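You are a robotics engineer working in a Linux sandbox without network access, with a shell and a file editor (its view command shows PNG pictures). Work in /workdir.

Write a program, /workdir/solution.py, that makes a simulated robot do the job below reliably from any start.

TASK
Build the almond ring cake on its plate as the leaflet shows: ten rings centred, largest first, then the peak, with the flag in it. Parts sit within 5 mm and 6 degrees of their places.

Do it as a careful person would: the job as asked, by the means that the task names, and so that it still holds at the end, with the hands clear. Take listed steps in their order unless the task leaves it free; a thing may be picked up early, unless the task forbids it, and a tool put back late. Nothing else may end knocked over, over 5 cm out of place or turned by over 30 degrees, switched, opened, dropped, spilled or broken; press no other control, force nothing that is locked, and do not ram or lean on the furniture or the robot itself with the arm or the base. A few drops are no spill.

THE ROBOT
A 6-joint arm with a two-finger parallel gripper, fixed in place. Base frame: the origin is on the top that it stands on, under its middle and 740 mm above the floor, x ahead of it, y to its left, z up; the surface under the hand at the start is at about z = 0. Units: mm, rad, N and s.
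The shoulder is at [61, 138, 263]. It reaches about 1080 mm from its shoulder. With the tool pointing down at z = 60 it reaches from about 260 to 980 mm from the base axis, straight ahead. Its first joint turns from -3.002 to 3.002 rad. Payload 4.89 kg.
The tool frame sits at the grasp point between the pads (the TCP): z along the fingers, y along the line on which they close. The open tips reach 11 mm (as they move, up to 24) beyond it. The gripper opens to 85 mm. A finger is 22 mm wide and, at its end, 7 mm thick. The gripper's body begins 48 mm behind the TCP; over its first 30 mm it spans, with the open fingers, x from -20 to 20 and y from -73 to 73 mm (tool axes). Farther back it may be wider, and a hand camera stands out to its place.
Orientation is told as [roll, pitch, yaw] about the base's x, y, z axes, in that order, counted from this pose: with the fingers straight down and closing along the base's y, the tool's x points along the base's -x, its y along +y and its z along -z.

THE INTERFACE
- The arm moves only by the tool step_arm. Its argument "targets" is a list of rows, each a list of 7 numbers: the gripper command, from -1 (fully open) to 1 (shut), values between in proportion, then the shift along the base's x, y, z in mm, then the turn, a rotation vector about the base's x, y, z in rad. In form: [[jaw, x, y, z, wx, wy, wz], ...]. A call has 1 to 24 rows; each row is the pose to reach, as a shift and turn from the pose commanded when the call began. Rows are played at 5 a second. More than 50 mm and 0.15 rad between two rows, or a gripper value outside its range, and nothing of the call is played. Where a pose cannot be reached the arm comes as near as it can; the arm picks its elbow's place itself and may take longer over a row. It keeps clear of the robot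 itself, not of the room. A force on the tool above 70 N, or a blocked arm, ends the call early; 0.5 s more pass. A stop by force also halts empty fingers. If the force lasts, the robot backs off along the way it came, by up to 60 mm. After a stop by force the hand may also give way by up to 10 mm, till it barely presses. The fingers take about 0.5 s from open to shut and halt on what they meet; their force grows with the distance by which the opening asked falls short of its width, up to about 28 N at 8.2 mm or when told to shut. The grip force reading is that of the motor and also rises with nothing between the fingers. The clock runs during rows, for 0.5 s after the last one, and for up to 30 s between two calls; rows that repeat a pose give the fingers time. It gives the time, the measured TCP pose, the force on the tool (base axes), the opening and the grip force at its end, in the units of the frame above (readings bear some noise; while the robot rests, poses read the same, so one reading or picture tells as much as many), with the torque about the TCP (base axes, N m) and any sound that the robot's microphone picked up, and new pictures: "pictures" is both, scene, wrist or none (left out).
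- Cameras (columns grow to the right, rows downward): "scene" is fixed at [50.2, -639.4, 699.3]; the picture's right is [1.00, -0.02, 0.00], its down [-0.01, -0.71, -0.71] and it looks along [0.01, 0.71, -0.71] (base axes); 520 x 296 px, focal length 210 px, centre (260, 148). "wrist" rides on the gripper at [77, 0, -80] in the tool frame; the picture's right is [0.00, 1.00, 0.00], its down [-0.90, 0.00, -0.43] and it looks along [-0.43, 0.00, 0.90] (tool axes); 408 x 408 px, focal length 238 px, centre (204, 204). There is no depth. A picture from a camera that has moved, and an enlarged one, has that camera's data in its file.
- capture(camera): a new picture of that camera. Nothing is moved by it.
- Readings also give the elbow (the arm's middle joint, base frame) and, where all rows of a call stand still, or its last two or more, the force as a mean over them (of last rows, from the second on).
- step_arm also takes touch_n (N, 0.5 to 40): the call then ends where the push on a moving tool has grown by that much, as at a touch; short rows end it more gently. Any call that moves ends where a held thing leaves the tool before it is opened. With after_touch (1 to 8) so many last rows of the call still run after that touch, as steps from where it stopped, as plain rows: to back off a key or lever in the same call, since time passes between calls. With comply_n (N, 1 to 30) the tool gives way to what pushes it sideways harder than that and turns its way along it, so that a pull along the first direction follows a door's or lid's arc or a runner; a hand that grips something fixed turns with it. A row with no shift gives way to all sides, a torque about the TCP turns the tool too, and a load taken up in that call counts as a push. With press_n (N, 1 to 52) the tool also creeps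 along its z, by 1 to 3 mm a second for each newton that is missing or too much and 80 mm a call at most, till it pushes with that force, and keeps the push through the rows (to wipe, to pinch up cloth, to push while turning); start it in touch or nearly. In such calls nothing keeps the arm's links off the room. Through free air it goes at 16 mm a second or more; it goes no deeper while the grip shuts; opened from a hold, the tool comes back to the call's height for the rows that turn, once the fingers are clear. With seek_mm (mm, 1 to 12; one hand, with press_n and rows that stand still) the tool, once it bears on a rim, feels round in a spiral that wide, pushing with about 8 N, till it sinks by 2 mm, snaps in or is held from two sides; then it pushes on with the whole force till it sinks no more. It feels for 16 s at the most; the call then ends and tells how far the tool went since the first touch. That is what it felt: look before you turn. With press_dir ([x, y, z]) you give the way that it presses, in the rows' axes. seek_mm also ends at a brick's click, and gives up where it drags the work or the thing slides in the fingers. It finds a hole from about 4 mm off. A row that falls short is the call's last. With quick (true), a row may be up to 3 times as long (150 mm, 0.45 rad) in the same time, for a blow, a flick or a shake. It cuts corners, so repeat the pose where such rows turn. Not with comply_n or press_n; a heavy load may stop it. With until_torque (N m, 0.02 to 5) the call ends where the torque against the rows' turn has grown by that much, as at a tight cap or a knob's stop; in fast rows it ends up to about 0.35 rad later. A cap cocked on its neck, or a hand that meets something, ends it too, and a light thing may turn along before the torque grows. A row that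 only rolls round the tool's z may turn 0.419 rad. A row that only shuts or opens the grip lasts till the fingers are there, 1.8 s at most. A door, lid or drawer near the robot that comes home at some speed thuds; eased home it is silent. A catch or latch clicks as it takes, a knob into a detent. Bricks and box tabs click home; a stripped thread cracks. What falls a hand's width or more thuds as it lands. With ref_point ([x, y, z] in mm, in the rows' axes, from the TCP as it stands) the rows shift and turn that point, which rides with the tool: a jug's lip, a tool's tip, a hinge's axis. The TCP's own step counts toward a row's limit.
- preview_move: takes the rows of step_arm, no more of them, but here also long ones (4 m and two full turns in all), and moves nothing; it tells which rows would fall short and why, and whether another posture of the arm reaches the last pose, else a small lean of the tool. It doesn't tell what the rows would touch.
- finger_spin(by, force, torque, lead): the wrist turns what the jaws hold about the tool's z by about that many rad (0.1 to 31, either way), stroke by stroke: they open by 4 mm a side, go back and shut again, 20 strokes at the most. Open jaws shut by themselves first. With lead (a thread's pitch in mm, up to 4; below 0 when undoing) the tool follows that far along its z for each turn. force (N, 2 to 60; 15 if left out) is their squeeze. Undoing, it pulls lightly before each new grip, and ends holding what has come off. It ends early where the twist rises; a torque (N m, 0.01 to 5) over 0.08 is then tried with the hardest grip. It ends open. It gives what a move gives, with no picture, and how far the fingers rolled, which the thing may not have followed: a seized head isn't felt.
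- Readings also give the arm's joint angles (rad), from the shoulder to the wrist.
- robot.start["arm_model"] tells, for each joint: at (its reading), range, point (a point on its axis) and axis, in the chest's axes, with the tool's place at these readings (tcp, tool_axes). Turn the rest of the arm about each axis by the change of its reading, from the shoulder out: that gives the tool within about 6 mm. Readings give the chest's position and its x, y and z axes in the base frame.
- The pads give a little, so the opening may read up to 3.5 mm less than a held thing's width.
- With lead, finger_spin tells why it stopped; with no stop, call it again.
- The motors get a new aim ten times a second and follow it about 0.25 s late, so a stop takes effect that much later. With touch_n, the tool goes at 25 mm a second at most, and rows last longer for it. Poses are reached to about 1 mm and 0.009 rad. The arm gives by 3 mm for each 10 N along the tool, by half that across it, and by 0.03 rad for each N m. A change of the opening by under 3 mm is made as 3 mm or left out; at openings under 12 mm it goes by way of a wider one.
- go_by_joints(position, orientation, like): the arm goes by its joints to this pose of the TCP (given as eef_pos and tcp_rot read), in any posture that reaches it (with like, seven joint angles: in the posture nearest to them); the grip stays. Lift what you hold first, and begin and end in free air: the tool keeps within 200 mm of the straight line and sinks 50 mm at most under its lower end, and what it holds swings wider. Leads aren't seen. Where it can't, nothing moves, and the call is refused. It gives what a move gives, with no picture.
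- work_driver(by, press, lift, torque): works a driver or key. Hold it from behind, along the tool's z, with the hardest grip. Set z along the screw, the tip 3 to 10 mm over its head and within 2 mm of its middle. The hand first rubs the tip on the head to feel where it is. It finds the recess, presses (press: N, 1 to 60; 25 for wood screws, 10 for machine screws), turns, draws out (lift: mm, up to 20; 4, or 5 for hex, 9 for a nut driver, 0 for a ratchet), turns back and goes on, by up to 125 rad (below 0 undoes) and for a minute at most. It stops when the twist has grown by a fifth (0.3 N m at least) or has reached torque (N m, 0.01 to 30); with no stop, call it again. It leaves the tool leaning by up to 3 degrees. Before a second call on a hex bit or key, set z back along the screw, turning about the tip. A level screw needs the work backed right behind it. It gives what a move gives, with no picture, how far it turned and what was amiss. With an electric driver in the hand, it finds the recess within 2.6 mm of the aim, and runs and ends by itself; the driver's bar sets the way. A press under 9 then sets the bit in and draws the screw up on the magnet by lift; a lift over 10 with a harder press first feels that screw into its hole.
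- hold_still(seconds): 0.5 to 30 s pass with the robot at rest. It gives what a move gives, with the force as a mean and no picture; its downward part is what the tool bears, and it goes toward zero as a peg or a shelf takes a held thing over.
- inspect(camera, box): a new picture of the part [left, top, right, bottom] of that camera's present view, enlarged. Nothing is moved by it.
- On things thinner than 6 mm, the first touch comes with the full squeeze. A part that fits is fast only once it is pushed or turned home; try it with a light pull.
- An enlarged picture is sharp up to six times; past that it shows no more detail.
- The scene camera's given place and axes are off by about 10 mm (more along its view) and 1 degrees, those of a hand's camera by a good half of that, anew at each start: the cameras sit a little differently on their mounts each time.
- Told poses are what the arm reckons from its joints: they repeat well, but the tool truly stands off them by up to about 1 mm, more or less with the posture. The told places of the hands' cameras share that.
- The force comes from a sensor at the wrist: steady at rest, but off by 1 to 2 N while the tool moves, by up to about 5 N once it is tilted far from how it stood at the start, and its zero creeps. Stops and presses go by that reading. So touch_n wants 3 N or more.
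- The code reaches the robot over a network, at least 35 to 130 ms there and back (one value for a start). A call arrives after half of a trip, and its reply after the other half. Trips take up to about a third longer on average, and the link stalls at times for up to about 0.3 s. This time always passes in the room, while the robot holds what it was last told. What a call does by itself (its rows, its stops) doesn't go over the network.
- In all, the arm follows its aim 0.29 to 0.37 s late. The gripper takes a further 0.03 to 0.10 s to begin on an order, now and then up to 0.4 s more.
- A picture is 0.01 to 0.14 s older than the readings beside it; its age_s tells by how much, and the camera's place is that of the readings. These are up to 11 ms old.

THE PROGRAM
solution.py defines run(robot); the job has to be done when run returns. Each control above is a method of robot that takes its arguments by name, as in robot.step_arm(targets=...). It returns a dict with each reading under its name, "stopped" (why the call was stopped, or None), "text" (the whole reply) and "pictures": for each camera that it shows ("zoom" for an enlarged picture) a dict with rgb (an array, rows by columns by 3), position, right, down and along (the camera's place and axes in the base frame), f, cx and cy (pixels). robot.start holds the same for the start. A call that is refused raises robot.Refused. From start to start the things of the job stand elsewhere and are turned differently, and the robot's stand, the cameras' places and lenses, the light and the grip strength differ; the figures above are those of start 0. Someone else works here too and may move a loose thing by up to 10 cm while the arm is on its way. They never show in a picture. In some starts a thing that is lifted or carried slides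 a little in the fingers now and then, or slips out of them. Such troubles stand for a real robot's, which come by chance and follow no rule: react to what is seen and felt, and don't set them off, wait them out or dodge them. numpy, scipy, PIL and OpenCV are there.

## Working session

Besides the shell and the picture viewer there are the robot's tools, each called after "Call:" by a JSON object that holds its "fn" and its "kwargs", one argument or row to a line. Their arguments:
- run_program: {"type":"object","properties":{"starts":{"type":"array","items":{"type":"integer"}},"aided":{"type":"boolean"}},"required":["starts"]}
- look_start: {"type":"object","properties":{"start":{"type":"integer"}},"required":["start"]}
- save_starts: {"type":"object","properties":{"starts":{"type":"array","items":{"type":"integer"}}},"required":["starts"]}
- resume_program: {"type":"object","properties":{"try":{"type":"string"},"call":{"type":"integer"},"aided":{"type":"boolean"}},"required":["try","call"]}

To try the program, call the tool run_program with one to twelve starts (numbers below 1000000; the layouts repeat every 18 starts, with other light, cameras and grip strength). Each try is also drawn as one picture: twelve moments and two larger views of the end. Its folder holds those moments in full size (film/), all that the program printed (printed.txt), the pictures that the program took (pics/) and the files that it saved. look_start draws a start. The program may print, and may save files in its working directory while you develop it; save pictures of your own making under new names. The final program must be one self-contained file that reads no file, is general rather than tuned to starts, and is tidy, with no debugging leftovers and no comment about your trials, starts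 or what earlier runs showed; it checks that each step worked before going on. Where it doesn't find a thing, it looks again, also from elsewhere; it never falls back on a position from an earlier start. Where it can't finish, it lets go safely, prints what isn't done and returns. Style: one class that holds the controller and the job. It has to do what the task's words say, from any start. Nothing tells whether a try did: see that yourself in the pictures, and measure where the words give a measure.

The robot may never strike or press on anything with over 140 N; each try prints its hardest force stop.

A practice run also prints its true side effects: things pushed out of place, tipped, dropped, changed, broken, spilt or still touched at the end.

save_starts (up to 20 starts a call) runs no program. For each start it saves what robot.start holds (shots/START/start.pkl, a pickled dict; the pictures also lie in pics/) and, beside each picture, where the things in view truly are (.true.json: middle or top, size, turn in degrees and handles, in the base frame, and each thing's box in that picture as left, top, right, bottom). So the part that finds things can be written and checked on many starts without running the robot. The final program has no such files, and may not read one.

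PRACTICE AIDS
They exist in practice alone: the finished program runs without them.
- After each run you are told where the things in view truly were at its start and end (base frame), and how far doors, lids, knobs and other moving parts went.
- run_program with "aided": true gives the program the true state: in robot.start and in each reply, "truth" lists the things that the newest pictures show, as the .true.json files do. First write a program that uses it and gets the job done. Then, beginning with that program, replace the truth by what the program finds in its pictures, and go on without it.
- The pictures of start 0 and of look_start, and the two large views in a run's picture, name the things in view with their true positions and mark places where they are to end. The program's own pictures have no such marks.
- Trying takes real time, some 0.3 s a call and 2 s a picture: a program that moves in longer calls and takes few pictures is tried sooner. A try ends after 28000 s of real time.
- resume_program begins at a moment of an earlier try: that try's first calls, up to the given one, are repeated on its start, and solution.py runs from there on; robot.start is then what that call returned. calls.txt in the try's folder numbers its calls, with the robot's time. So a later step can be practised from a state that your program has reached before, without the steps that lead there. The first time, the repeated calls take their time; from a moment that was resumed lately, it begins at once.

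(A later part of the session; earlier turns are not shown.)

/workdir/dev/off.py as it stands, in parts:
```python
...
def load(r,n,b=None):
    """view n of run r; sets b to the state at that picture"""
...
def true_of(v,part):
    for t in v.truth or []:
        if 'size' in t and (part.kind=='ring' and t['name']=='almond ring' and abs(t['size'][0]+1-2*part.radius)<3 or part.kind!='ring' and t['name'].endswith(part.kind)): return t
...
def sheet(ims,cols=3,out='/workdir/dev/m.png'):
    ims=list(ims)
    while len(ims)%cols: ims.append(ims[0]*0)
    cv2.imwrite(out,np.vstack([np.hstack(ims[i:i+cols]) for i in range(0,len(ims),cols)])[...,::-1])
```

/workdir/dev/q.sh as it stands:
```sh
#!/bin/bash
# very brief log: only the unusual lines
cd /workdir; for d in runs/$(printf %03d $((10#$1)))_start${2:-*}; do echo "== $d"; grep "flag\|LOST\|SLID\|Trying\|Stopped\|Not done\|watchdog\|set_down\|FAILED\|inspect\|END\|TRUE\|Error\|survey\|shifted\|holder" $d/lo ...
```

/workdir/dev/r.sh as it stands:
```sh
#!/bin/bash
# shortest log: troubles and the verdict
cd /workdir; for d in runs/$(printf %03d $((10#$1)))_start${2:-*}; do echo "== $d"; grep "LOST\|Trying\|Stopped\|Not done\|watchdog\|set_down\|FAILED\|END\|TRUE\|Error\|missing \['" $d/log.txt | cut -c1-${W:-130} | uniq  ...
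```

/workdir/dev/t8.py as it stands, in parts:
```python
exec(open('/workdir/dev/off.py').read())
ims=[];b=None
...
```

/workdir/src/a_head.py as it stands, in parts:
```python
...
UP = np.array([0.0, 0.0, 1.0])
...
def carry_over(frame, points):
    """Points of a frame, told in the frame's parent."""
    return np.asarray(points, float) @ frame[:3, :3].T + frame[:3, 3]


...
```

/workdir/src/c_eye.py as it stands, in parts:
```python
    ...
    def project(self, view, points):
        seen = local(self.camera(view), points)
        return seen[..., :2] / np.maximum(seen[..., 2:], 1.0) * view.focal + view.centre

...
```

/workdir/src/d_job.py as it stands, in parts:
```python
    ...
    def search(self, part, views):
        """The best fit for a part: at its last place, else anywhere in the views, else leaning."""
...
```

Call:
{"fn": "run_program", "kwargs": {
  "starts": [4,5,6,7,8,9,15,16,17,31],
  "aided": true
}}

```text
start 4: the program ran to its end; ended at 1142 s after 528 calls; force stops 0; side effects: tower peak on the floor; picture: runs/034_start4/film.png
truly, at the start (base frame, mm): footed cake plate middle [563.0, 4.0, 15.0], turned 45.0 degrees; almond ring middle [424.0, -357.0, 16.0], turned 45.0 degrees; almond ring middle [967.0, 173.0, 16.0], turned -115.0 degrees; almond ring middle [205.0, -268.0, 14.0], turned 175.0 degrees; almond ring middle [595.0, -252.0, 16.0], turned -97.0 degrees; almond ring middle [833.0, 35.0, 16.0], turned -71.0 degrees; almond ring middle [785.0, 332.0, 16.0], turned 33.0 degrees; almond ring middle [774.0, 173.0, 16.0], turned 45.0 degrees; almond ring middle [467.0, -139.0, 16.0], turned -50.0 degrees; almond ring middle [342.0, -124.0, 16.0], turned -84.0 degrees; almond ring middle [727.0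, 81.0, 16.0], turned 45.0 degrees; almond peak middle [721.0, 245.0, 21.0], turned 141.0 degrees; cake flag middle [693.0, 140.0, 12.0], turned 127.0 degrees; ring cake leaflet middle [361.0, 177.0, 133.0], turned 50.0 degrees; right cooling board middle [817.0, 166.0, 14.0], turned 45.0 degrees; washing basin middle [590.0, 612.0, 43.0], turned 45.0 degrees
truly, at the end (base frame, mm): footed cake plate middle [563.0, 4.0, 15.0], turned 45.0 degrees; almond ring middle [565.0, 3.0, 38.0], turned 74.0 degrees; almond ring middle [562.0, 4.0, 54.0], turned 154.0 degrees; almond ring middle [564.0, 4.0, 70.0], turned -133.0 degrees; almond ring middle [565.0, 3.0, 86.0], turned -78.0 degrees; almond ring middle [563.0, 4.0, 102.0], turned -81.0 degrees; almond ring middle [563.0, 3.0, 118.0], turned 13.0 degrees; almond ring middle [564.0, 4.0, 134.0], turned 35.0 degrees; almond ring middle [564.0, 3.0, 150.0], turned -19.0 degrees; almond ring middle [564.0, 4.0, 166.0], turned -53.0 degrees; almond ring middle [563.0, 4.0, 182.0], turned 45.0 degrees; cake flag middle [550.0, 4.0, 181.0], turned 180.0 degrees; ring cake leaflet middle [364.0, 175.0, 133.0], turned 50.0 degrees

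start 5: the program ran to its end; ended at 802 s after 402 calls; force stops 0; side effects: none; picture: runs/034_start5/film.png
truly, at the start (base frame, mm): footed cake plate middle [557.0, 19.0, 15.0], turned 40.0 degrees; almond ring middle [371.0, -410.0, 16.0], turned 25.0 degrees; almond ring middle [976.0, 129.0, 16.0], turned 166.0 degrees; almond ring middle [212.0, -264.0, 15.0], turned 163.0 degrees; almond ring middle [577.0, -248.0, 16.0], turned -149.0 degrees; almond ring middle [825.0, 19.0, 16.0], turned 45.0 degrees; almond ring middle [855.0, 277.0, 16.0], turned -146.0 degrees; almond ring middle [774.0, 174.0, 16.0], turned 45.0 degrees; almond ring middle [469.0, -147.0, 16.0], turned -108.0 degrees; almond ring middle [345.0, -123.0, 16.0], turned -150.0 degrees; almond ring middle [727.0, 81.0, 16.0], turned 45.0 degrees; almond peak middle [728.0, 240.0, 21.0], turned -91.0 degrees; cake flag middle [690.0, 117.0, 12.0], turned -69.0 degrees; ring cake leaflet middle [387.0, 208.0, 133.0], turned 41.0 degrees; right cooling board middle [817.0, 166.0, 14.0], turned 45.0 degrees; left cooling board middle [408.0, -229.0, 4.0], turned 45.0 degrees
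truly, at the end (base frame, mm): footed cake plate middle [557.0, 19.0, 15.0], turned 40.0 degrees; almond ring middle [556.0, 19.0, 38.0], turned 76.0 degrees; almond ring middle [556.0, 18.0, 54.0], turned -144.0 degrees; almond ring middle [557.0, 19.0, 70.0], turned -167.0 degrees; almond ring middle [555.0, 19.0, 86.0], turned -130.0 degrees; almond ring middle [558.0, 19.0, 102.0], turned 36.0 degrees; almond ring middle [556.0, 19.0, 118.0], turned -166.0 degrees; almond ring middle [558.0, 15.0, 134.0], turned 29.0 degrees; almond ring middle [557.0, 19.0, 150.0], turned -70.0 degrees; almond ring middle [558.0, 18.0, 166.0], turned -120.0 degrees; almond ring middle [557.0, 18.0, 182.0], turned 35.0 degrees; almond peak middle [557.0, 19.0, 203.0], turned -116.0 degrees; cake flag middle [544.0, 13.0, 229.0], turned -155.0 degrees; ring cake leaflet middle [393.0, 208.0, 133.0], turned 40.0 degrees

start 6: the program ran to its end; ended at 820 s after 407 calls; force stops 0; side effects: none; picture: runs/034_start6/film.png
truly, at the start (base frame, mm): footed cake plate middle [600.0, -86.0, 15.0], turned 46.0 degrees; almond ring middle [366.0, -439.0, 16.0], turned -81.0 degrees; almond ring middle [931.0, 90.0, 16.0], turned 24.0 degrees; almond ring middle [246.0, -261.0, 16.0], turned 41.0 degrees; almond ring middle [532.0, -335.0, 16.0], turned -8.0 degrees; almond ring middle [790.0, -16.0, 16.0], turned 45.0 degrees; almond ring middle [834.0, 211.0, 16.0], turned -147.0 degrees; almond ring middle [739.0, 138.0, 16.0], turned 45.0 degrees; almond ring middle [462.0, -195.0, 16.0], turned -147.0 degrees; almond ring middle [390.0, -115.0, 16.0], turned -102.0 degrees; almond ring middle [692.0, 45.0, 16.0], turned 45.0 degrees; almond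 peak middle [675.0, 216.0, 21.0], turned 45.0 degrees; cake flag middle [631.0, 114.0, 12.0], turned -91.0 degrees; ring cake leaflet middle [376.0, 169.0, 133.0], turned 45.0 degrees; right cooling board middle [781.0, 131.0, 14.0], turned 45.0 degrees
truly, at the end (base frame, mm): footed cake plate middle [600.0, -86.0, 15.0], turned 46.0 degrees; almond ring middle [599.0, -86.0, 38.0], turned -60.0 degrees; almond ring middle [600.0, -86.0, 54.0], turned -46.0 degrees; almond ring middle [600.0, -85.0, 70.0], turned 93.0 degrees; almond ring middle [600.0, -86.0, 86.0], turned 12.0 degrees; almond ring middle [601.0, -86.0, 102.0], turned 36.0 degrees; almond ring middle [600.0, -86.0, 118.0], turned -167.0 degrees; almond ring middle [601.0, -85.0, 134.0], turned 24.0 degrees; almond ring middle [600.0, -86.0, 150.0], turned -126.0 degrees; almond ring middle [600.0, -86.0, 166.0], turned -84.0 degrees; almond ring middle [601.0, -86.0, 182.0], turned 26.0 degrees; almond peak middle [601.0, -85.0, 203.0], turned 26.0 degrees; cake flag middle [588.0, -90.0, 229.0], turned -160.0 degrees; ring cake leaflet middle [373.0, 168.0, 133.0], turned 45.0 degrees

start 7: the program ran to its end; ended at 150 s after 72 calls; force stops 0; side effects: tower leaflet is still touched; picture: runs/034_start7/film.png
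truly, at the start (base frame, mm): footed cake plate middle [558.0, 10.0, 15.0], turned 40.0 degrees; almond ring middle [441.0, -380.0, 16.0], turned -161.0 degrees; almond ring middle [942.0, 111.0, 16.0], turned -144.0 degrees; almond ring middle [224.0, -282.0, 15.0], turned -167.0 degrees; almond ring middle [598.0, -245.0, 16.0], turned 79.0 degrees; almond ring middle [833.0, 19.0, 16.0], turned 48.0 degrees; almond ring middle [803.0, 315.0, 16.0], turned 48.0 degrees; almond ring middle [757.0, 182.0, 16.0], turned -129.0 degrees; almond ring middle [470.0, -176.0, 16.0], turned -134.0 degrees; almond ring middle [351.0, -77.0, 16.0], turned 126.0 degrees; almond ring middle [732.0, 76.0, 16.0], turned 48.0 degrees; almond peak middle [708.0, 246.0, 21.0], turned 48.0 degrees; cake flag middle [682.0, 154.0, 12.0], turned -43.0 degrees; ring cake leaflet middle [360.0, 174.0, 133.0], turned 44.0 degrees; blue t-shirt middle [588.0, 622.0, 37.0], its own corners (two of the hem, then the upper outer ends) [[630.0, 643.0, 5.0], [595.0, 601.0, 5.0], [532.0, 539.0, 5.0], [584.0, 691.0, 5.0]], the middle of its top edge [566.0, 602.0, 61.0], 19% lying open; washing basin middle [590.0, 612.0, 43.0], turned 45.0 degrees
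truly, at the end (base frame, mm): footed cake plate middle [558.0, 10.0, 15.0], turned 40.0 degrees; almond ring middle [441.0, -380.0, 16.0], turned -161.0 degrees; almond ring middle [942.0, 111.0, 16.0], turned -144.0 degrees; almond ring middle [224.0, -282.0, 15.0], turned -167.0 degrees; almond ring middle [598.0, -245.0, 16.0], turned 79.0 degrees; almond ring middle [833.0, 19.0, 16.0], turned 48.0 degrees; almond ring middle [803.0, 315.0, 16.0], turned 48.0 degrees; almond ring middle [757.0, 182.0, 16.0], turned -129.0 degrees; almond ring middle [470.0, -176.0, 16.0], turned -134.0 degrees; almond ring middle [351.0, -77.0, 16.0], turned 126.0 degrees; almond ring middle [732.0, 76.0, 16.0], turned 48.0 degrees; almond peak middle [708.0, 246.0, 21.0], turned 48.0 degrees; cake flag middle [682.0, 154.0, 12.0], turned -43.0 degrees

start 8: the program ran to its end; ended at 807 s after 379 calls; force stops 0; side effects: none; picture: runs/034_start8/film.png
truly, at the start (base frame, mm): footed cake plate middle [566.0, 14.0, 15.0], turned 45.0 degrees; almond ring middle [392.0, -420.0, 16.0], turned 156.0 degrees; almond ring middle [924.0, 151.0, 16.0], turned 50.0 degrees; almond ring middle [205.0, -274.0, 14.0], turned 145.0 degrees; almond ring middle [577.0, -275.0, 16.0], turned -165.0 degrees; almond ring middle [853.0, 7.0, 16.0], turned 152.0 degrees; almond ring middle [805.0, 314.0, 16.0], turned 50.0 degrees; almond ring middle [783.0, 168.0, 16.0], turned 50.0 degrees; almond ring middle [446.0, -176.0, 16.0], turned 158.0 degrees; almond ring middle [419.0, -47.0, 16.0], turned -54.0 degrees; almond ring middle [708.0, 122.0, 16.0], turned 154.0 degrees; almond peak middle [713.0, 241.0, 21.0], turned 50.0 degrees; cake flag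 middle [888.0, 275.0, 12.0], turned -138.0 degrees; left cooling board middle [407.0, -240.0, 4.0], turned 44.0 degrees; ring cake leaflet middle [421.0, 236.0, 133.0], turned 44.0 degrees
truly, at the end (base frame, mm): footed cake plate middle [566.0, 14.0, 15.0], turned 45.0 degrees; almond ring middle [565.0, 16.0, 38.0], turned -154.0 degrees; almond ring middle [566.0, 15.0, 54.0], turned 1.0 degrees; almond ring middle [566.0, 15.0, 70.0], turned -157.0 degrees; almond ring middle [566.0, 15.0, 86.0], turned -144.0 degrees; almond ring middle [566.0, 15.0, 102.0], turned 152.0 degrees; almond ring middle [565.0, 15.0, 118.0], turned 30.0 degrees; almond ring middle [566.0, 15.0, 134.0], turned 40.0 degrees; almond ring middle [565.0, 15.0, 150.0], turned -170.0 degrees; almond ring middle [567.0, 15.0, 166.0], turned -36.0 degrees; almond ring middle [566.0, 15.0, 182.0], turned 142.0 degrees; almond peak middle [566.0, 15.0, 203.0], turned 30.0 degrees; cake flag middle [554.0, 6.0, 229.0], turned -146.0 degrees; ring cake leaflet middle [427.0, 243.0, 133.0], turned 45.0 degrees

start 9: the program ran to its end; ended at 893 s after 462 calls; force stops 0; side effects: none; picture: runs/034_start9/film.png
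truly, at the start (base frame, mm): footed cake plate middle [569.0, 11.0, 15.0], turned 48.0 degrees; almond ring middle [395.0, -438.0, 14.0], turned -122.0 degrees; almond ring middle [974.0, 154.0, 16.0], turned 122.0 degrees; almond ring middle [302.0, -221.0, 16.0], turned 136.0 degrees; almond ring middle [583.0, -263.0, 16.0], turned 22.0 degrees; almond ring middle [848.0, 26.0, 16.0], turned 49.0 degrees; almond ring middle [808.0, 304.0, 16.0], turned -132.0 degrees; almond ring middle [786.0, 176.0, 16.0], turned 49.0 degrees; almond ring middle [472.0, -192.0, 16.0], turned -46.0 degrees; almond ring middle [378.0, -87.0, 16.0], turned 116.0 degrees; almond ring middle [745.0, 80.0, 16.0], turned 49.0 degrees; almond peak middle [869.0, 248.0, 21.0], turned 150.0 degrees; cake flag middle [648.0, 168.0, 12.0], turned -68.0 degrees; left cooling board middle [414.0, -237.0, 4.0], turned 45.0 degrees; ring cake leaflet middle [411.0, 218.0, 133.0], turned 53.0 degrees
truly, at the end (base frame, mm): footed cake plate middle [569.0, 11.0, 15.0], turned 48.0 degrees; almond ring middle [569.0, 10.0, 38.0], turned -93.0 degrees; almond ring middle [569.0, 13.0, 54.0], turned 141.0 degrees; almond ring middle [567.0, 11.0, 70.0], turned 175.0 degrees; almond ring middle [570.0, 9.0, 86.0], turned 42.0 degrees; almond ring middle [570.0, 10.0, 102.0], turned 50.0 degrees; almond ring middle [570.0, 9.0, 118.0], turned -152.0 degrees; almond ring middle [569.0, 10.0, 134.0], turned 39.0 degrees; almond ring middle [569.0, 10.0, 150.0], turned -15.0 degrees; almond ring middle [569.0, 10.0, 166.0], turned 135.0 degrees; almond ring middle [570.0, 10.0, 182.0], turned 39.0 degrees; almond peak middle [570.0, 11.0, 203.0], turned 144.0 degrees; cake flag middle [556.0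, 10.0, 229.0], turned -172.0 degrees; ring cake leaflet middle [411.0, 219.0, 133.0], turned 52.0 degrees

start 15: the program ran to its end; ended at 1118 s after 529 calls; force stops 0; side effects: none; picture: runs/034_start15/film.png
truly, at the start (base frame, mm): footed cake plate middle [563.0, 21.0, 15.0], turned 38.0 degrees; almond ring middle [457.0, -401.0, 16.0], turned -152.0 degrees; almond ring middle [943.0, 156.0, 16.0], turned 45.0 degrees; almond ring middle [197.0, -285.0, 14.0], turned -73.0 degrees; almond ring middle [544.0, -255.0, 16.0], turned 46.0 degrees; almond ring middle [825.0, 19.0, 16.0], turned 45.0 degrees; almond ring middle [810.0, 327.0, 16.0], turned 88.0 degrees; almond ring middle [774.0, 173.0, 16.0], turned 45.0 degrees; almond ring middle [402.0, -185.0, 16.0], turned -120.0 degrees; almond ring middle [345.0, -89.0, 16.0], turned -117.0 degrees; almond ring middle [694.0, 116.0, 16.0], turned -86.0 degrees; almond peak middle [711.0, 251.0, 21.0], turned 45.0 degrees; cake flag middle [911.0, 48.0, 12.0], turned 123.0 degrees; ring cake leaflet middle [365.0, 167.0, 133.0], turned 42.0 degrees; right cooling board middle [817.0, 166.0, 14.0], turned 45.0 degrees
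truly, at the end (base frame, mm): footed cake plate middle [563.0, 21.0, 15.0], turned 38.0 degrees; almond ring middle [562.0, 22.0, 38.0], turned -122.0 degrees; almond ring middle [562.0, 22.0, 54.0], turned -35.0 degrees; almond ring middle [562.0, 22.0, 70.0], turned -44.0 degrees; almond ring middle [562.0, 22.0, 86.0], turned 67.0 degrees; almond ring middle [562.0, 21.0, 102.0], turned 44.0 degrees; almond ring middle [562.0, 22.0, 118.0], turned 68.0 degrees; almond ring middle [563.0, 22.0, 134.0], turned 35.0 degrees; almond ring middle [561.0, 22.0, 150.0], turned -89.0 degrees; almond ring middle [563.0, 22.0, 166.0], turned -87.0 degrees; almond ring middle [563.0, 22.0, 182.0], turned -86.0 degrees; almond peak middle [563.0, 22.0, 203.0], turned 24.0 degrees; cake flag middle [554.0, 12.0, 229.0], turned -131.0 degrees; ring cake leaflet middle [366.0, 164.0, 133.0], turned 43.0 degrees

start 16: the program ran to its end; ended at 1060 s after 500 calls; force stops 0; side effects: none; picture: runs/034_start16/film.png
truly, at the start (base frame, mm): footed cake plate middle [601.0, -40.0, 15.0], turned -132.0 degrees; almond ring middle [397.0, -367.0, 16.0], turned 42.0 degrees; almond ring middle [957.0, 145.0, 16.0], turned -130.0 degrees; almond ring middle [194.0, -250.0, 15.0], turned 70.0 degrees; almond ring middle [528.0, -261.0, 16.0], turned 42.0 degrees; almond ring middle [825.0, 19.0, 16.0], turned 45.0 degrees; almond ring middle [812.0, 330.0, 16.0], turned -114.0 degrees; almond ring middle [787.0, 162.0, 16.0], turned 116.0 degrees; almond ring middle [415.0, -194.0, 16.0], turned 42.0 degrees; almond ring middle [389.0, -111.0, 16.0], turned -140.0 degrees; almond ring middle [942.0, 309.0, 8.0], turned 11.0 degrees; almond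 peak middle [865.0, 217.0, 21.0], turned 88.0 degrees; cake flag middle [706.0, 118.0, 12.0], turned 136.0 degrees; left cooling board middle [394.0, -246.0, 4.0], turned 42.0 degrees; ring cake leaflet middle [401.0, 195.0, 133.0], turned 47.0 degrees
truly, at the end (base frame, mm): footed cake plate middle [601.0, -40.0, 15.0], turned -132.0 degrees; almond ring middle [600.0, -40.0, 38.0], turned 82.0 degrees; almond ring middle [601.0, -39.0, 54.0], turned 149.0 degrees; almond ring middle [601.0, -38.0, 70.0], turned 129.0 degrees; almond ring middle [601.0, -39.0, 86.0], turned 75.0 degrees; almond ring middle [602.0, -41.0, 102.0], turned 34.0 degrees; almond ring middle [601.0, -40.0, 118.0], turned -134.0 degrees; almond ring middle [600.0, -41.0, 134.0], turned 96.0 degrees; almond ring middle [601.0, -40.0, 150.0], turned 63.0 degrees; almond ring middle [599.0, -40.0, 166.0], turned -117.0 degrees; almond ring middle [600.0, -41.0, 182.0], turned -18.0 degrees; almond peak middle [602.0, -39.0, 203.0], turned 80.0 degrees; cake flag middle [589.0, -46.0, 229.0], turned -151.0 degrees; ring cake leaflet middle [400.0, 194.0, 133.0], turned 47.0 degrees

start 17: the program ran to its end; ended at 61 s after 31 calls; force stops 0; side effects: tower leaflet is still touched; picture: runs/034_start17/film.png
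truly, at the start (base frame, mm): footed cake plate middle [572.0, 2.0, 15.0], turned 47.0 degrees; almond ring middle [375.0, -438.0, 15.0], turned 136.0 degrees; almond ring middle [943.0, 156.0, 16.0], turned 45.0 degrees; almond ring middle [228.0, -266.0, 16.0], turned -102.0 degrees; almond ring middle [490.0, -293.0, 16.0], turned 21.0 degrees; almond ring middle [843.0, 33.0, 16.0], turned 145.0 degrees; almond ring middle [808.0, 316.0, 16.0], turned 45.0 degrees; almond ring middle [774.0, 173.0, 16.0], turned 45.0 degrees; almond ring middle [421.0, -163.0, 16.0], turned 133.0 degrees; almond ring middle [389.0, -35.0, 16.0], turned 40.0 degrees; almond ring middle [716.0, 83.0, 16.0], turned 179.0 degrees; almond peak middle [737.0, 256.0, 21.0], turned 60.0 degrees; cake flag middle [667.0, 124.0, 12.0], turned -156.0 degrees; ring cake leaflet middle [377.0, 195.0, 133.0], turned 41.0 degrees; blue t-shirt middle [588.0, 622.0, 37.0], its own corners (two of the hem, then the upper outer ends) [[630.0, 643.0, 5.0], [595.0, 601.0, 5.0], [532.0, 539.0, 5.0], [584.0, 691.0, 5.0]], the middle of its top edge [566.0, 602.0, 61.0], 19% lying open; washing basin middle [590.0, 612.0, 43.0], turned 45.0 degrees
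truly, at the end (base frame, mm): footed cake plate middle [572.0, 2.0, 15.0], turned 47.0 degrees; almond ring middle [375.0, -438.0, 15.0], turned 136.0 degrees; almond ring middle [943.0, 156.0, 16.0], turned 45.0 degrees; almond ring middle [228.0, -266.0, 16.0], turned -102.0 degrees; almond ring middle [490.0, -293.0, 16.0], turned 21.0 degrees; almond ring middle [843.0, 33.0, 16.0], turned 145.0 degrees; almond ring middle [808.0, 316.0, 16.0], turned 45.0 degrees; almond ring middle [774.0, 173.0, 16.0], turned 45.0 degrees; almond ring middle [421.0, -163.0, 16.0], turned 133.0 degrees; almond ring middle [389.0, -35.0, 16.0], turned 40.0 degrees; almond ring middle [716.0, 83.0, 16.0], turned 179.0 degrees; almond peak middle [737.0, 256.0, 21.0], turned 60.0 degrees; cake flag middle [667.0, 124.0, 12.0], turned -156.0 degrees; ring cake leaflet middle [383.0, 194.0, 133.0], turned 42.0 degrees

start 31: the program ran to its end; ended at 806 s after 397 calls; force stops 0; side effects: none; picture: runs/034_start31/film.png
truly, at the start (base frame, mm): footed cake plate middle [548.0, 12.0, 15.0], turned 46.0 degrees; almond ring middle [360.0, -384.0, 16.0], turned 42.0 degrees; almond ring middle [969.0, 153.0, 16.0], turned -6.0 degrees; almond ring middle [286.0, -230.0, 16.0], turned 45.0 degrees; almond ring middle [579.0, -227.0, 16.0], turned -111.0 degrees; almond ring middle [807.0, 38.0, 16.0], turned 113.0 degrees; almond ring middle [788.0, 331.0, 16.0], turned 87.0 degrees; almond ring middle [774.0, 174.0, 16.0], turned 45.0 degrees; almond ring middle [437.0, -260.0, 16.0], turned 40.0 degrees; almond ring middle [371.0, -99.0, 16.0], turned 143.0 degrees; almond ring middle [714.0, 99.0, 16.0], turned 65.0 degrees; almond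 peak middle [711.0, 251.0, 21.0], turned 45.0 degrees; cake flag middle [919.0, 315.0, 6.0], turned 132.0 degrees; ring cake leaflet middle [337.0, 158.0, 133.0], turned 51.0 degrees; right cooling board middle [817.0, 166.0, 14.0], turned 45.0 degrees
truly, at the end (base frame, mm): footed cake plate middle [548.0, 12.0, 15.0], turned 46.0 degrees; almond ring middle [547.0, 13.0, 38.0], turned 92.0 degrees; almond ring middle [547.0, 13.0, 54.0], turned -46.0 degrees; almond ring middle [547.0, 13.0, 70.0], turned 74.0 degrees; almond ring middle [548.0, 12.0, 86.0], turned -91.0 degrees; almond ring middle [548.0, 12.0, 102.0], turned 102.0 degrees; almond ring middle [549.0, 12.0, 118.0], turned 67.0 degrees; almond ring middle [548.0, 12.0, 134.0], turned 35.0 degrees; almond ring middle [549.0, 13.0, 150.0], turned 71.0 degrees; almond ring middle [548.0, 13.0, 166.0], turned 162.0 degrees; almond ring middle [548.0, 13.0, 182.0], turned 53.0 degrees; almond peak middle [548.0, 13.0, 203.0], turned 25.0 degrees; cake flag middle [536.0, 8.0, 229.0], turned -160.0 degrees; ring cake leaflet middle [339.0, 157.0, 133.0], turned 52.0 degrees
```

```bash
cd /workdir; dev/r.sh 34
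```

```text
== runs/034_start15
[584s p105 c298]   close look FAILED peak
[672s p120 c339]   set_down calls 1 stopped in row 19: the force on the tool changed by as much as was asked; the commanded pose n
Trying again: the flag met something above its place.
      3 Trying again: the hole in the peak is not to be seen.
[1118s p185 c528] END level 12 cpu 45
TRUE off/z/tilt 1/0/0 1/0/0 1/0/0 1/0/0 1/0/0 1/0/0 1/0/0 2/0/0 1/0/0 1/0/0 1/0/0 2/0/0
== runs/034_start16
[110s p19 c52] survey 13s mount [ 1.6 -3.3  0.9] [ -3.9 -15.7 -10.9] plate [599.8 -40.2  15.9] t0.0 err[-1.2 -0.2  0.9] T0 leaflet
      2 Trying again: the 110 mm ring has slid in the fingers.
Trying again: the hole in the peak is not to be seen.
Trying again: the flag has slid in the fingers.
[1060s p175 c499] END level 12 cpu 47
TRUE off/z/tilt 1/0/0 1/0/0 2/0/0 1/0/0 1/0/0 0/0/0 1/0/0 0/0/0 2/0/0 1/0/0 1/0/0 1/0/0
== runs/034_start17
    raise RuntimeError("there is no clear way for the arm")
RuntimeError: there is no clear way for the arm
Stopped: there is no clear way for the arm.
Not done: 140 mm ring, 130 mm ring, 120 mm ring, 110 mm ring, 100 mm ring, 90 mm ring, 80 mm ring, 70 mm ring, 60 mm ring, 50 mm r
[61s p12 c30] END level 0 cpu 3
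TRUE off/z/tilt 482/-23/6 402/-38/0 436/-54/0 306/-70/0 273/-86/0 393/-102/0 265/-118/0 224/-134/0 187/-150/0 165/-166/0 303/-182/
== runs/034_start31
Trying again: the 100 mm ring has moved.
[806s p133 c396] END level 12 cpu 32
TRUE off/z/tilt 1/0/0 1/0/0 1/0/0 0/0/0 0/0/0 1/0/0 0/0/0 1/0/0 1/0/0 1/0/0 1/0/0 2/0/0
== runs/034_start4
Trying again: the 80 mm ring has moved.
Trying again: the hole in the peak is not to be seen.
[761s p130 c372]   set_down calls 1 stopped in row 20: the force on the tool changed by as much as was asked; the commanded pose n
Trying again: the flag met something above its place.
[879s p145 c418]   close look FAILED flag
[914s p151 c432]   close look FAILED flag
[967s p162 c455]   close look FAILED flag
[1027s p173 c480]   close look FAILED flag
[1087s p184 c505]   close look FAILED flag
    raise LookupError(f"the {part.name} is not to be found")
LookupError: the flag is not to be found
Stopped: the flag is not to be found.
Not done: flag.
[1142s p188 c527] END level 11 cpu 50
TRUE off/z/tilt 2/0/0 1/0/0 1/0/0 2/0/0 0/0/0 1/0/0 1/0/0 1/0/0 1/0/0 0/0/0 ? 1/-48/29
== runs/034_start5
Trying again: the peak has slid in the fingers.
[802s p136 c401] END level 12 cpu 35
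TRUE off/z/tilt 1/0/0 1/0/0 0/0/0 2/0/0 1/0/0 1/0/0 4/0/0 0/0/0 1/0/0 1/0/0 0/0/0 0/0/0
== runs/034_start6
[187s p30 c88]   LOST 130 mm ring [883.6, 117.7, 66.5] stopped in row 6: the held thing left the tool; the commanded pose is now t
Trying again: the 130 mm ring slipped out of the fingers.
[380s p65 c191]   LOST 90 mm ring [834.6, 174.7, 65.5] stopped in row 5: the held thing left the tool; the commanded pose is now t
Trying again: the 90 mm ring slipped out of the fingers.
Trying again: the 60 mm ring has moved.
[820s p139 c406] END level 12 cpu 34
TRUE off/z/tilt 1/0/0 0/0/0 1/0/0 0/0/0 1/0/0 0/0/0 1/0/0 0/0/0 0/0/0 1/0/0 1/0/0 2/0/0
== runs/034_start7
    raise LookupError("the pictures of the plate do not agree")
LookupError: the pictures of the plate do not agree
Stopped: the pictures of the plate do not agree.
Not done: 140 mm ring, 130 mm ring, 120 mm ring, 110 mm ring, 100 mm ring, 90 mm ring, 80 mm ring, 70 mm ring, 60 mm ring, 50 mm r
[150s p32 c71] END level 0 cpu 4
TRUE off/z/tilt 407/-22/0 397/-38/0 444/-55/7 258/-70/0 275/-86/0 391/-102/0 263/-118/0 206/-134/0 225/-150/0 186/-166/0 280/-182/
== runs/034_start8
[282s p46 c130]   LOST 110 mm ring [600.0, -235.8, 66.2] stopped in row 5: the held thing left the tool; the commanded pose is now
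Trying again: the 110 mm ring slipped out of the fingers.
[611s p108 c300]   close look FAILED peak
[806s p135 c378] END level 12 cpu 32
TRUE off/z/tilt 2/0/0 1/0/0 1/0/0 1/0/0 1/0/0 1/0/0 1/0/0 1/0/0 1/0/0 1/0/0 1/0/0 0/0/2
== runs/034_start9
[136s p22 c62]   LOST 140 mm ring [414.5, -284.0, 63.5] stopped in row 7: the held thing left the tool; the commanded pose is now 
Trying again: the 140 mm ring slipped out of the fingers.
[233s p35 c118]   LOST 130 mm ring [662.6, 95.5, 66.7] None None 18.0
Trying again: the 130 mm ring slipped out of the fingers.
[681s p118 c364]   LOST peak [633.1, 118.1, 65.0] stopped in row 12: the held thing left the tool; the commanded pose is now the m
Trying again: the peak slipped out of the fingers.
[892s p149 c461] END level 12 cpu 34
TRUE off/z/tilt 1/0/0 2/0/0 2/0/0 2/0/0 1/0/0 2/0/0 1/0/0 1/0/0 1/0/0 1/0/0 1/0/0 2/0/0
```

```bash
cd /workdir; cut -c1-220 runs/034_start17/log.txt | head -20; echo; cut -c1-220 runs/034_start7/log.txt | head -8; echo; grep -n "" runs/034_start4/log.txt | sed -n '/look peak/,$p' | cut -c1-200 | grep -v squeeze | head -32; dev/q.sh 34 15 | head -30
```

```text
[55s p12 c28] shift leaflet 66 [384.  192.9 133. ] 40.0 limit -0.49 true [380.0, 192.0, 133.0] 42.0 0
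        self.swing_limit(self.leaflet @ pose((by, 0, 0)), 10.0), abs(by))))
  File "solution.py", line 1625, in shift_leaflet
    r = super().shift_leaflet(by)
  File "solution.py", line 992, in shift_leaflet
    self.travel(grip @ back)
    ~~~~~~~~~~~^^^^^^^^^^^^^
  File "solution.py", line 536, in travel
    raise RuntimeError("there is no clear way for the arm")
RuntimeError: there is no clear way for the arm

Stopped: there is no clear way for the arm.
Not done: 140 mm ring, 130 mm ring, 120 mm ring, 110 mm ring, 100 mm ring, 90 mm ring, 80 mm ring, 70 mm ring, 60 mm ring, 50 mm ring, peak, flag.
[61s p12 c30] END level 0 cpu 3
TRUE off/z/tilt 482/-23/6 402/-38/0 436/-54/0 306/-70/0 273/-86/0 393/-102/0 265/-118/0 224/-134/0 187/-150/0 165/-166/0 303/-182/0 167/-217/94

  File "solution.py", line 1651, in traced
    step()
    ~~~~^^
  File "solution.py", line 1562, in survey
    super().survey()
    ~~~~~~~~~~~~~~^^
  File "solution.py", line 967, in survey
    raise LookupError("the pictures of the plate do not agree")

77:[601s p106 c300] look peak n33 share 0.75/176 [720.3 245.3  20.8] t0.2 err[-0.7  0.3 -0.2] T0 seat-off 
78:[601s p106 c300]   grip peak cost 0.1 angles [ 9.3 -0.   0.2  5.7] room 37
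79:[608s p107 c303]   lower left 0.0 [0.3 0.3 0.3] F [-0.2, -0.7, 0.7] 
81:[620s p108 c311]   hold same n1 share 0.95/40 [627.4 113.8  51.7] t0.4 err[ 0.4 -0.2 -0.3] T0 | was 0.3 err[-0.5 -0.6  0.1] T0 F 6.0
82:[625s p109 c313]   hover same 0.76/311 [563.9   3.7 224.6] t0.1 err[-0.1 -0.3  0.6] T0
83:[641s p112 c321] look peak n1 share 0.92/108 [563.2   3.1 202.7] t0.2 err[ 0.2  0.1 -0.3] T0 seat-off [-0.5 -0.7  0.2]
84:[649s p114 c325] look flag n1 share 1.00/254 [693.5 140.1  12.6] t89.7 err[0.5 0.1 0.6] T90 seat-off 
85:[649s p114 c325]   holder [-46.   51.5]
86:[649s p114 c325]   grip flag cost 0.7 angles [ 1.9  9.4 -6.7 35.1] room 51
87:[655s p115 c328]   lower left 0.0 [ 0.5 -0.5  0.6] F [-0.6, -0.4, 0.3] 
89:[659s p116 c331]   hold SLID [ 0.5  0.1 -0.2] 0deg n1 share 0.95/43 [693.4 139.   45.4] t90.0 err[-0.6 -1.   0.4] T91 | was 90.1 err[-0.3 -0.4 -0. ] T91 F 23.3
90:[672s p117 c335]   hover same 0.95/34 [574.5  -5.1 258.1] t0.1 err[0.5 0.9 0.1] T1
91:[672s p117 c335]   mouth False [0. 0.] headroom 5.1
92:Trying again: the hole in the peak is not to be seen.
93:[674s p118 c337]   hold SLID [ 0.1 -0.1  0. ] 1deg n1 share 0.84/43 [574.7  -5.6 289.1] t1.5 err[ 0.7  0.4 -0.9] T1 | was 0.1 err[-0.3  0.9 -0.2] T1 F 23.9
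94:[689s p119 c341]   hold SLID [-0.  -0.1 -0.3] 1deg n1 share 0.98/43 [ 610.8 -245.6   33.2] t90.8 err[-0.2  0.4  1.2] T91 | was 89.9 err[-0.7  0.5  0.5] T91 F 23.4
95:[701s p121 c347] look flag n1 share 0.99/254 [ 610.6 -245.3   11.9] t91.2 err[ 0.6 -0.3 -0.1] T91 seat-off 
96:[701s p121 c347]   holder [ 54.4 428.4]
97:[722s p125 c356] inspect 11 -> 11 0.90/155 0.72/69 0.61/61 0.62/64 0.72/61 0.58/85 0.66/82 0.61/82 0.64/76 0.65/91 0.75/246
98:[722s p125 c356]    offs 0.8 0.9 0.3 0.9 0.8 0.6 0.6 0.8 0.6 0.5 0.7
99:[731s p127 c360] look flag n1 share 0.99/254 [ 610.6 -245.2   12. ] t90.9 err[ 0.6 -0.2  0. ] T91 seat-off 
100:[731s p127 c360]   holder [ 54.4 428.3]
101:[731s p127 c360]   grip flag cost 0.6 angles [-38.3  11.5   0.1  -0.7] room 46
102:[736s p128 c363]   lower left 0.0 [ 0.3  0.  -0.4] F [-0.6, -0.9, 0.3] 
104:[742s p129 c367]   hold same n1 share 1.00/43 [ 618.  -136.5   43.8] t90.7 err[-0.  -0.5 -0.2] T91 | was 91.0 err[-0.2 -0.5 -0.3] T91 F 23.5
105:[756s p130 c371]   hover same 1.00/41 [575.5  -3.9 259.4] t0.1 err[-0.5  0.1  0.4] T1
106:[756s p130 c371]   mouth True [6.5 4.5] headroom 5.2
107:[761s p130 c372]   set_down calls 1 stopped in row 20: the force on the tool changed by as much as was asked; the commanded pose now lies on the row's line, as far along as the tool got
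108:Trying again: the flag met something above its place.
109:[766s p131 c375]   hold SLID [ 0.2 -0.  -0.1] 1deg n1 share 0.81/43 [708.6 -80.  278.8] t1.2 err[ 0.6 -0.  -0.2] T0 | was 0.1 err[-0.2  0.2  0.4] T0 F 23.7
110:[769s p132 c377]   hover same 0.78/191 [576.3  -3.6 258.4] t0.1 err[ 0.3  0.4 -0.6] T1
111:[769s p132 c377]   mouth True [3.  6.5] headroom 5.3
== runs/034_start15
[97s p16 c46] shifted [442.4 232.2 133. ] 42.5 limit -3.14 true [435.0, 228.0, 133.0] 42.0 0
[110s p19 c52] survey 14s mount [ 1.3  4.1 -3.4] [1.8 3.3 1.6] plate [563.3  21.5  15.6] t0.0 err[0.3 0.5 0.6] T0 leaflet [440.  234.8   0. ] missing []
[143s p23 c65]   hold SLID [-1.   0.2  1.6] 1deg n1 share 0.88/85 [ 517.9 -151.    47. ] t0.9 err[-0.1 -1.   1. ] T2 | was 0.2 err[-0.2 -0.   2.7] T2 F 5.8
[324s p55 c158]   hold SLID [-1.8  0.5 -0.5] 1deg n1 share 0.89/107 [722.   21.1  48.2] t0.7 err[ 1.  -0.9  0.2] T0 | was 0.4 err[-0.6 -0.6  0.1] T0 F 4.8
[458s p79 c232]   hold SLID [-2.4  0.7  1.7] 2deg n1 share 0.90/127 [ 494.  -102.6   45.9] t2.2 err[ 2.  -1.6 -2.1] T0 | was 0.5 err[ 0.4 -0.5 -0.2] T0 F 3.8
[584s p105 c298]   close look FAILED peak
[641s p117 c327] look flag n1 share 1.00/250 [911.9  48.   12.5] t88.6 err[ 0.9 -0.   0.5] T90 seat-off 
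[641s p117 c327]   holder None
[654s p119 c334]   hold SLID [-0.2  0.6 -0. ] 1deg n1 share 0.82/33 [713.1  37.8  44.2] t89.2 err[ 1.1 -0.2  0.2] T91 | was 88.5 err[ 1.3 -1.1 -0.4] T91 F 22.4
[672s p120 c339]   set_down calls 1 stopped in row 19: the force on the tool changed by as much as was asked; the commanded pose now lies on the row's line, as far along 
Trying again: the flag met something above its place.
[677s p121 c342]   hold SLID [-0.4  0.3  0.2] 1deg n1 share 0.80/34 [651.3 146.5 281.3] t1.4 err[-0.7 -1.5  2.3] T2 | was 0.2 err[-0.  -1.6  1.6] T2 F 23.0
Trying again: the hole in the peak is not to be seen.
[682s p123 c346]   hold SLID [-3.9  0.   5.6] 3deg n19 share 0.80/35 [570.9   8.8 297. ] t2.5 err[-3.1 -4.2  7. ] T1 | was 0.1 err[ 0.5 -1.3  1.8] T1 F 22.3
[697s p124 c350]   hold SLID [ 0.8 -0.1 -0. ] 0deg n1 share 0.90/36 [ 558.4 -248.2   33. ] t88.7 err[ 4.4 -4.2 -5. ] T92 | was 88.4 err[ 5.6 -4.5 -4.4] T92 F 21.9
[709s p126 c356] look flag n1 share 1.00/254 [ 557.  -240.7   13. ] t90.0 err[ 1.  -0.7  1. ] T90 seat-off 
[709s p126 c356]   holder [-70.   44.5]
[730s p130 c365] inspect 11 -> 11 0.88/152 0.67/66 0.63/62 0.50/64 0.61/64 0.57/86 0.51/84 0.62/86 0.60/80 0.61/88 0.68/247
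[738s p132 c369] look flag n1 share 1.00/254 [ 557.  -240.7   12.8] t90.2 err[ 1.  -0.7  0.8] T90 seat-off 
[738s p132 c369]   holder [-70.1  44.5]
[750s p134 c376]   hold SLID [0.  0.7 0.5] 0deg n1 share 0.95/40 [ 578.1 -125.5   44.7] t90.5 err[ 1.1 -0.5  0.7] T91 | was 90.4 err[ 1.1 -0.8  0.8] T91 F 22.3
Trying again: the hole in the peak is not to be seen.
[765s p136 c382]   hold SLID [-0.4  0.3  0.3] 0deg n1 share 0.90/39 [549.1  24.6 292. ] t0.5 err[ 0.1 -0.4  2. ] T1 | was 0.2 err[ 0.4 -0.8  1.2] T1 F 22.4
[790s p139 c392] look flag n1 share 1.00/254 [ 558.  -248.8   13. ] t90.0 err[ 0.  -0.8  1. ] T90 seat-off 
[790s p139 c392]   holder [-70.  58.]
[811s p143 c401] inspect 11 -> 11 0.87/152 0.74/65 0.54/63 0.53/59 0.56/63 0.52/83 0.48/89 0.62/87 0.66/79 0.54/89 0.72/247
[819s p145 c405] look flag n1 share 1.00/254 [ 558.3 -248.8   12.7] t89.6 err[ 0.3 -0.8  0.7] T90 seat-off 
[819s p145 c405]   holder [-70.2  58. ]
[831s p147 c412]   hold SLID [-0.7  0.7  0.3] 1deg n1 share 0.85/35 [ 577.1 -124.    44.5] t90.3 err[ 1.1 -1.   0.5] T90 | was 89.3 err[ 0.9 -1.1  0.9] T90 F 21.6
```

View /workdir/runs/034_start7/film.png

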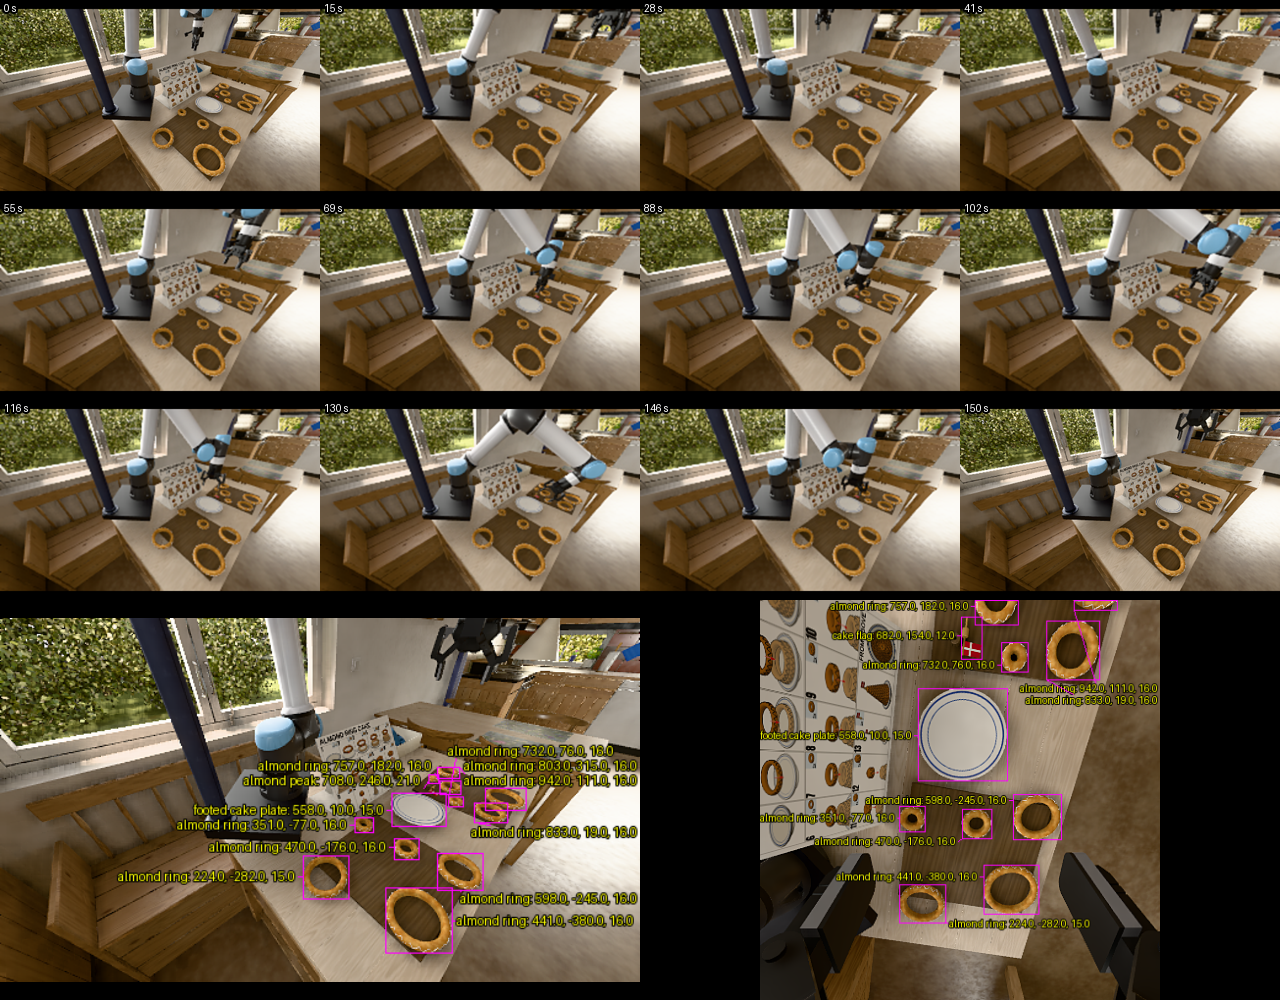

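```bash
cd /workdir; grep -h "mouth" runs/034_start*/log.txt runs/031_*/printed.txt runs/033*/printed.txt | cut -c1-70 | tr '\n' '|'; grep -n mouth runs/034_start{4,15,16}/log.txt | cut -c1-90
cat > dev/t1.py <<'E'
exec(open('/workdir/dev/off.py').read())
import re
ims=[]
for r in ('034_start4','034_start15','034_start16','034_start5'):
    for line in open(f'/workdir/runs/{r}/log.txt'):
        if 'mouth' in line and 'p' in line[:12]:
            n=int(re.search(r' p(\d+)',line).group(1))
            b,v=load(r,n)
            t=true_of(v,b.peak)
            m=np.array(t['centre'])+12*UP if t else carry_over(b.peak.pose,24.5*UP)
            u=b.project(v,m); 
            im=cv2.resize(v.rgb,None,fx=3,fy=3,interpolation=cv2.INTER_CUBIC)
            c=((u+.5)*3).astype(int); cv2.circle(im,tuple(c.tolist()),3,(0,255,0),-1)
            im=cv2.getRectSubPix(im,(380,380),(float(c[0]),float(c[1]-30)))
            cv2.putText(im,f'{r[9:]}:{n} '+line.split('mouth')[1][:16],(3,16),0,0.55,(0,0,255),2)
            ims.append(im)
sheet(ims[:12],4)
E
python dev/t1.py
```

```text
[668s p120 c338]   mouth True [4. 5.] headroom 6.9|[680s p122 c344]   mouth False [0. 0.] headroom 7.6|[763s p135 c380]   mouth False [0. 0.] headroom 5.4|[844s p148 c416]   mouth False [0. 0.] headroom 6.7|[920s p161 c451]   mouth True [ 0.5 -1. ] headroom 5.4|[821s p144 c400]   mouth False [0. 0.] headroom 5.4|[908s p159 c440]   mouth True [ 0.5 -0.5] headroom 3.3|[652s p117 c336]   mouth True [ 0.  -0.5] headroom 8.1|[672s p117 c335]   mouth False [0. 0.] headroom 5.1|[756s p130 c371]   mouth True [6.5 4.5] headroom 5.2|[769s p132 c377]   mouth True [3.  6.5] headroom 5.3|[843s p141 c405]   mouth True [ 1. -2.] headroom 7.2|[653s p120 c342]   mouth True [0. 0.] headroom 7.2|[670s p123 c347]   mouth True [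 0. -1.] headroom 6.1|[696s p123 c339]   mouth True [ 0.5 -0.5] headroom 5.2|[790s p137 c418]   mouth True [-0.5  0.5] headroom 1.5|[747s p129 c359]   mouth True [0.5 0. ] headroom 1.5|[665s p117 c328]   mouth True [ 0.5 -0.5] headroom 7.0|[730s p126 c366]   mouth True [-0.5  0. ] headroom 1.5|[747s p132 c371]   mouth True [ 0.5 -0.5] headroom 6.1|runs/034_start4/log.txt:91:[672s p117 c335]   mouth False [0. 0.] headroom 5.1
runs/034_start4/log.txt:106:[756s p130 c371]   mouth True [6.5 4.5] headroom 5.2
runs/034_start4/log.txt:111:[769s p132 c377]   mouth True [3.  6.5] headroom 5.3
runs/034_start4/log.txt:119:[843s p141 c405]   mouth True [ 1. -2.] headroom 7.2
runs/034_start15/log.txt:90:[668s p120 c338]   mouth True [4. 5.] headroom 6.9
runs/034_start15/log.txt:95:[680s p122 c344]   mouth False [0. 0.] headroom 7.6
runs/034_start15/log.txt:110:[763s p135 c380]   mouth False [0. 0.] headroom 5.4
runs/034_start15/log.txt:125:[844s p148 c416]   mouth False [0. 0.] headroom 6.7
runs/034_start15/log.txt:140:[920s p161 c451]   mouth True [ 0.5 -1. ] headroom 5.4
runs/034_start16/log.txt:94:[821s p144 c400]   mouth False [0. 0.] headroom 5.4
runs/034_start16/log.txt:112:[908s p159 c440]   mouth True [ 0.5 -0.5] headroom 3.3
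```

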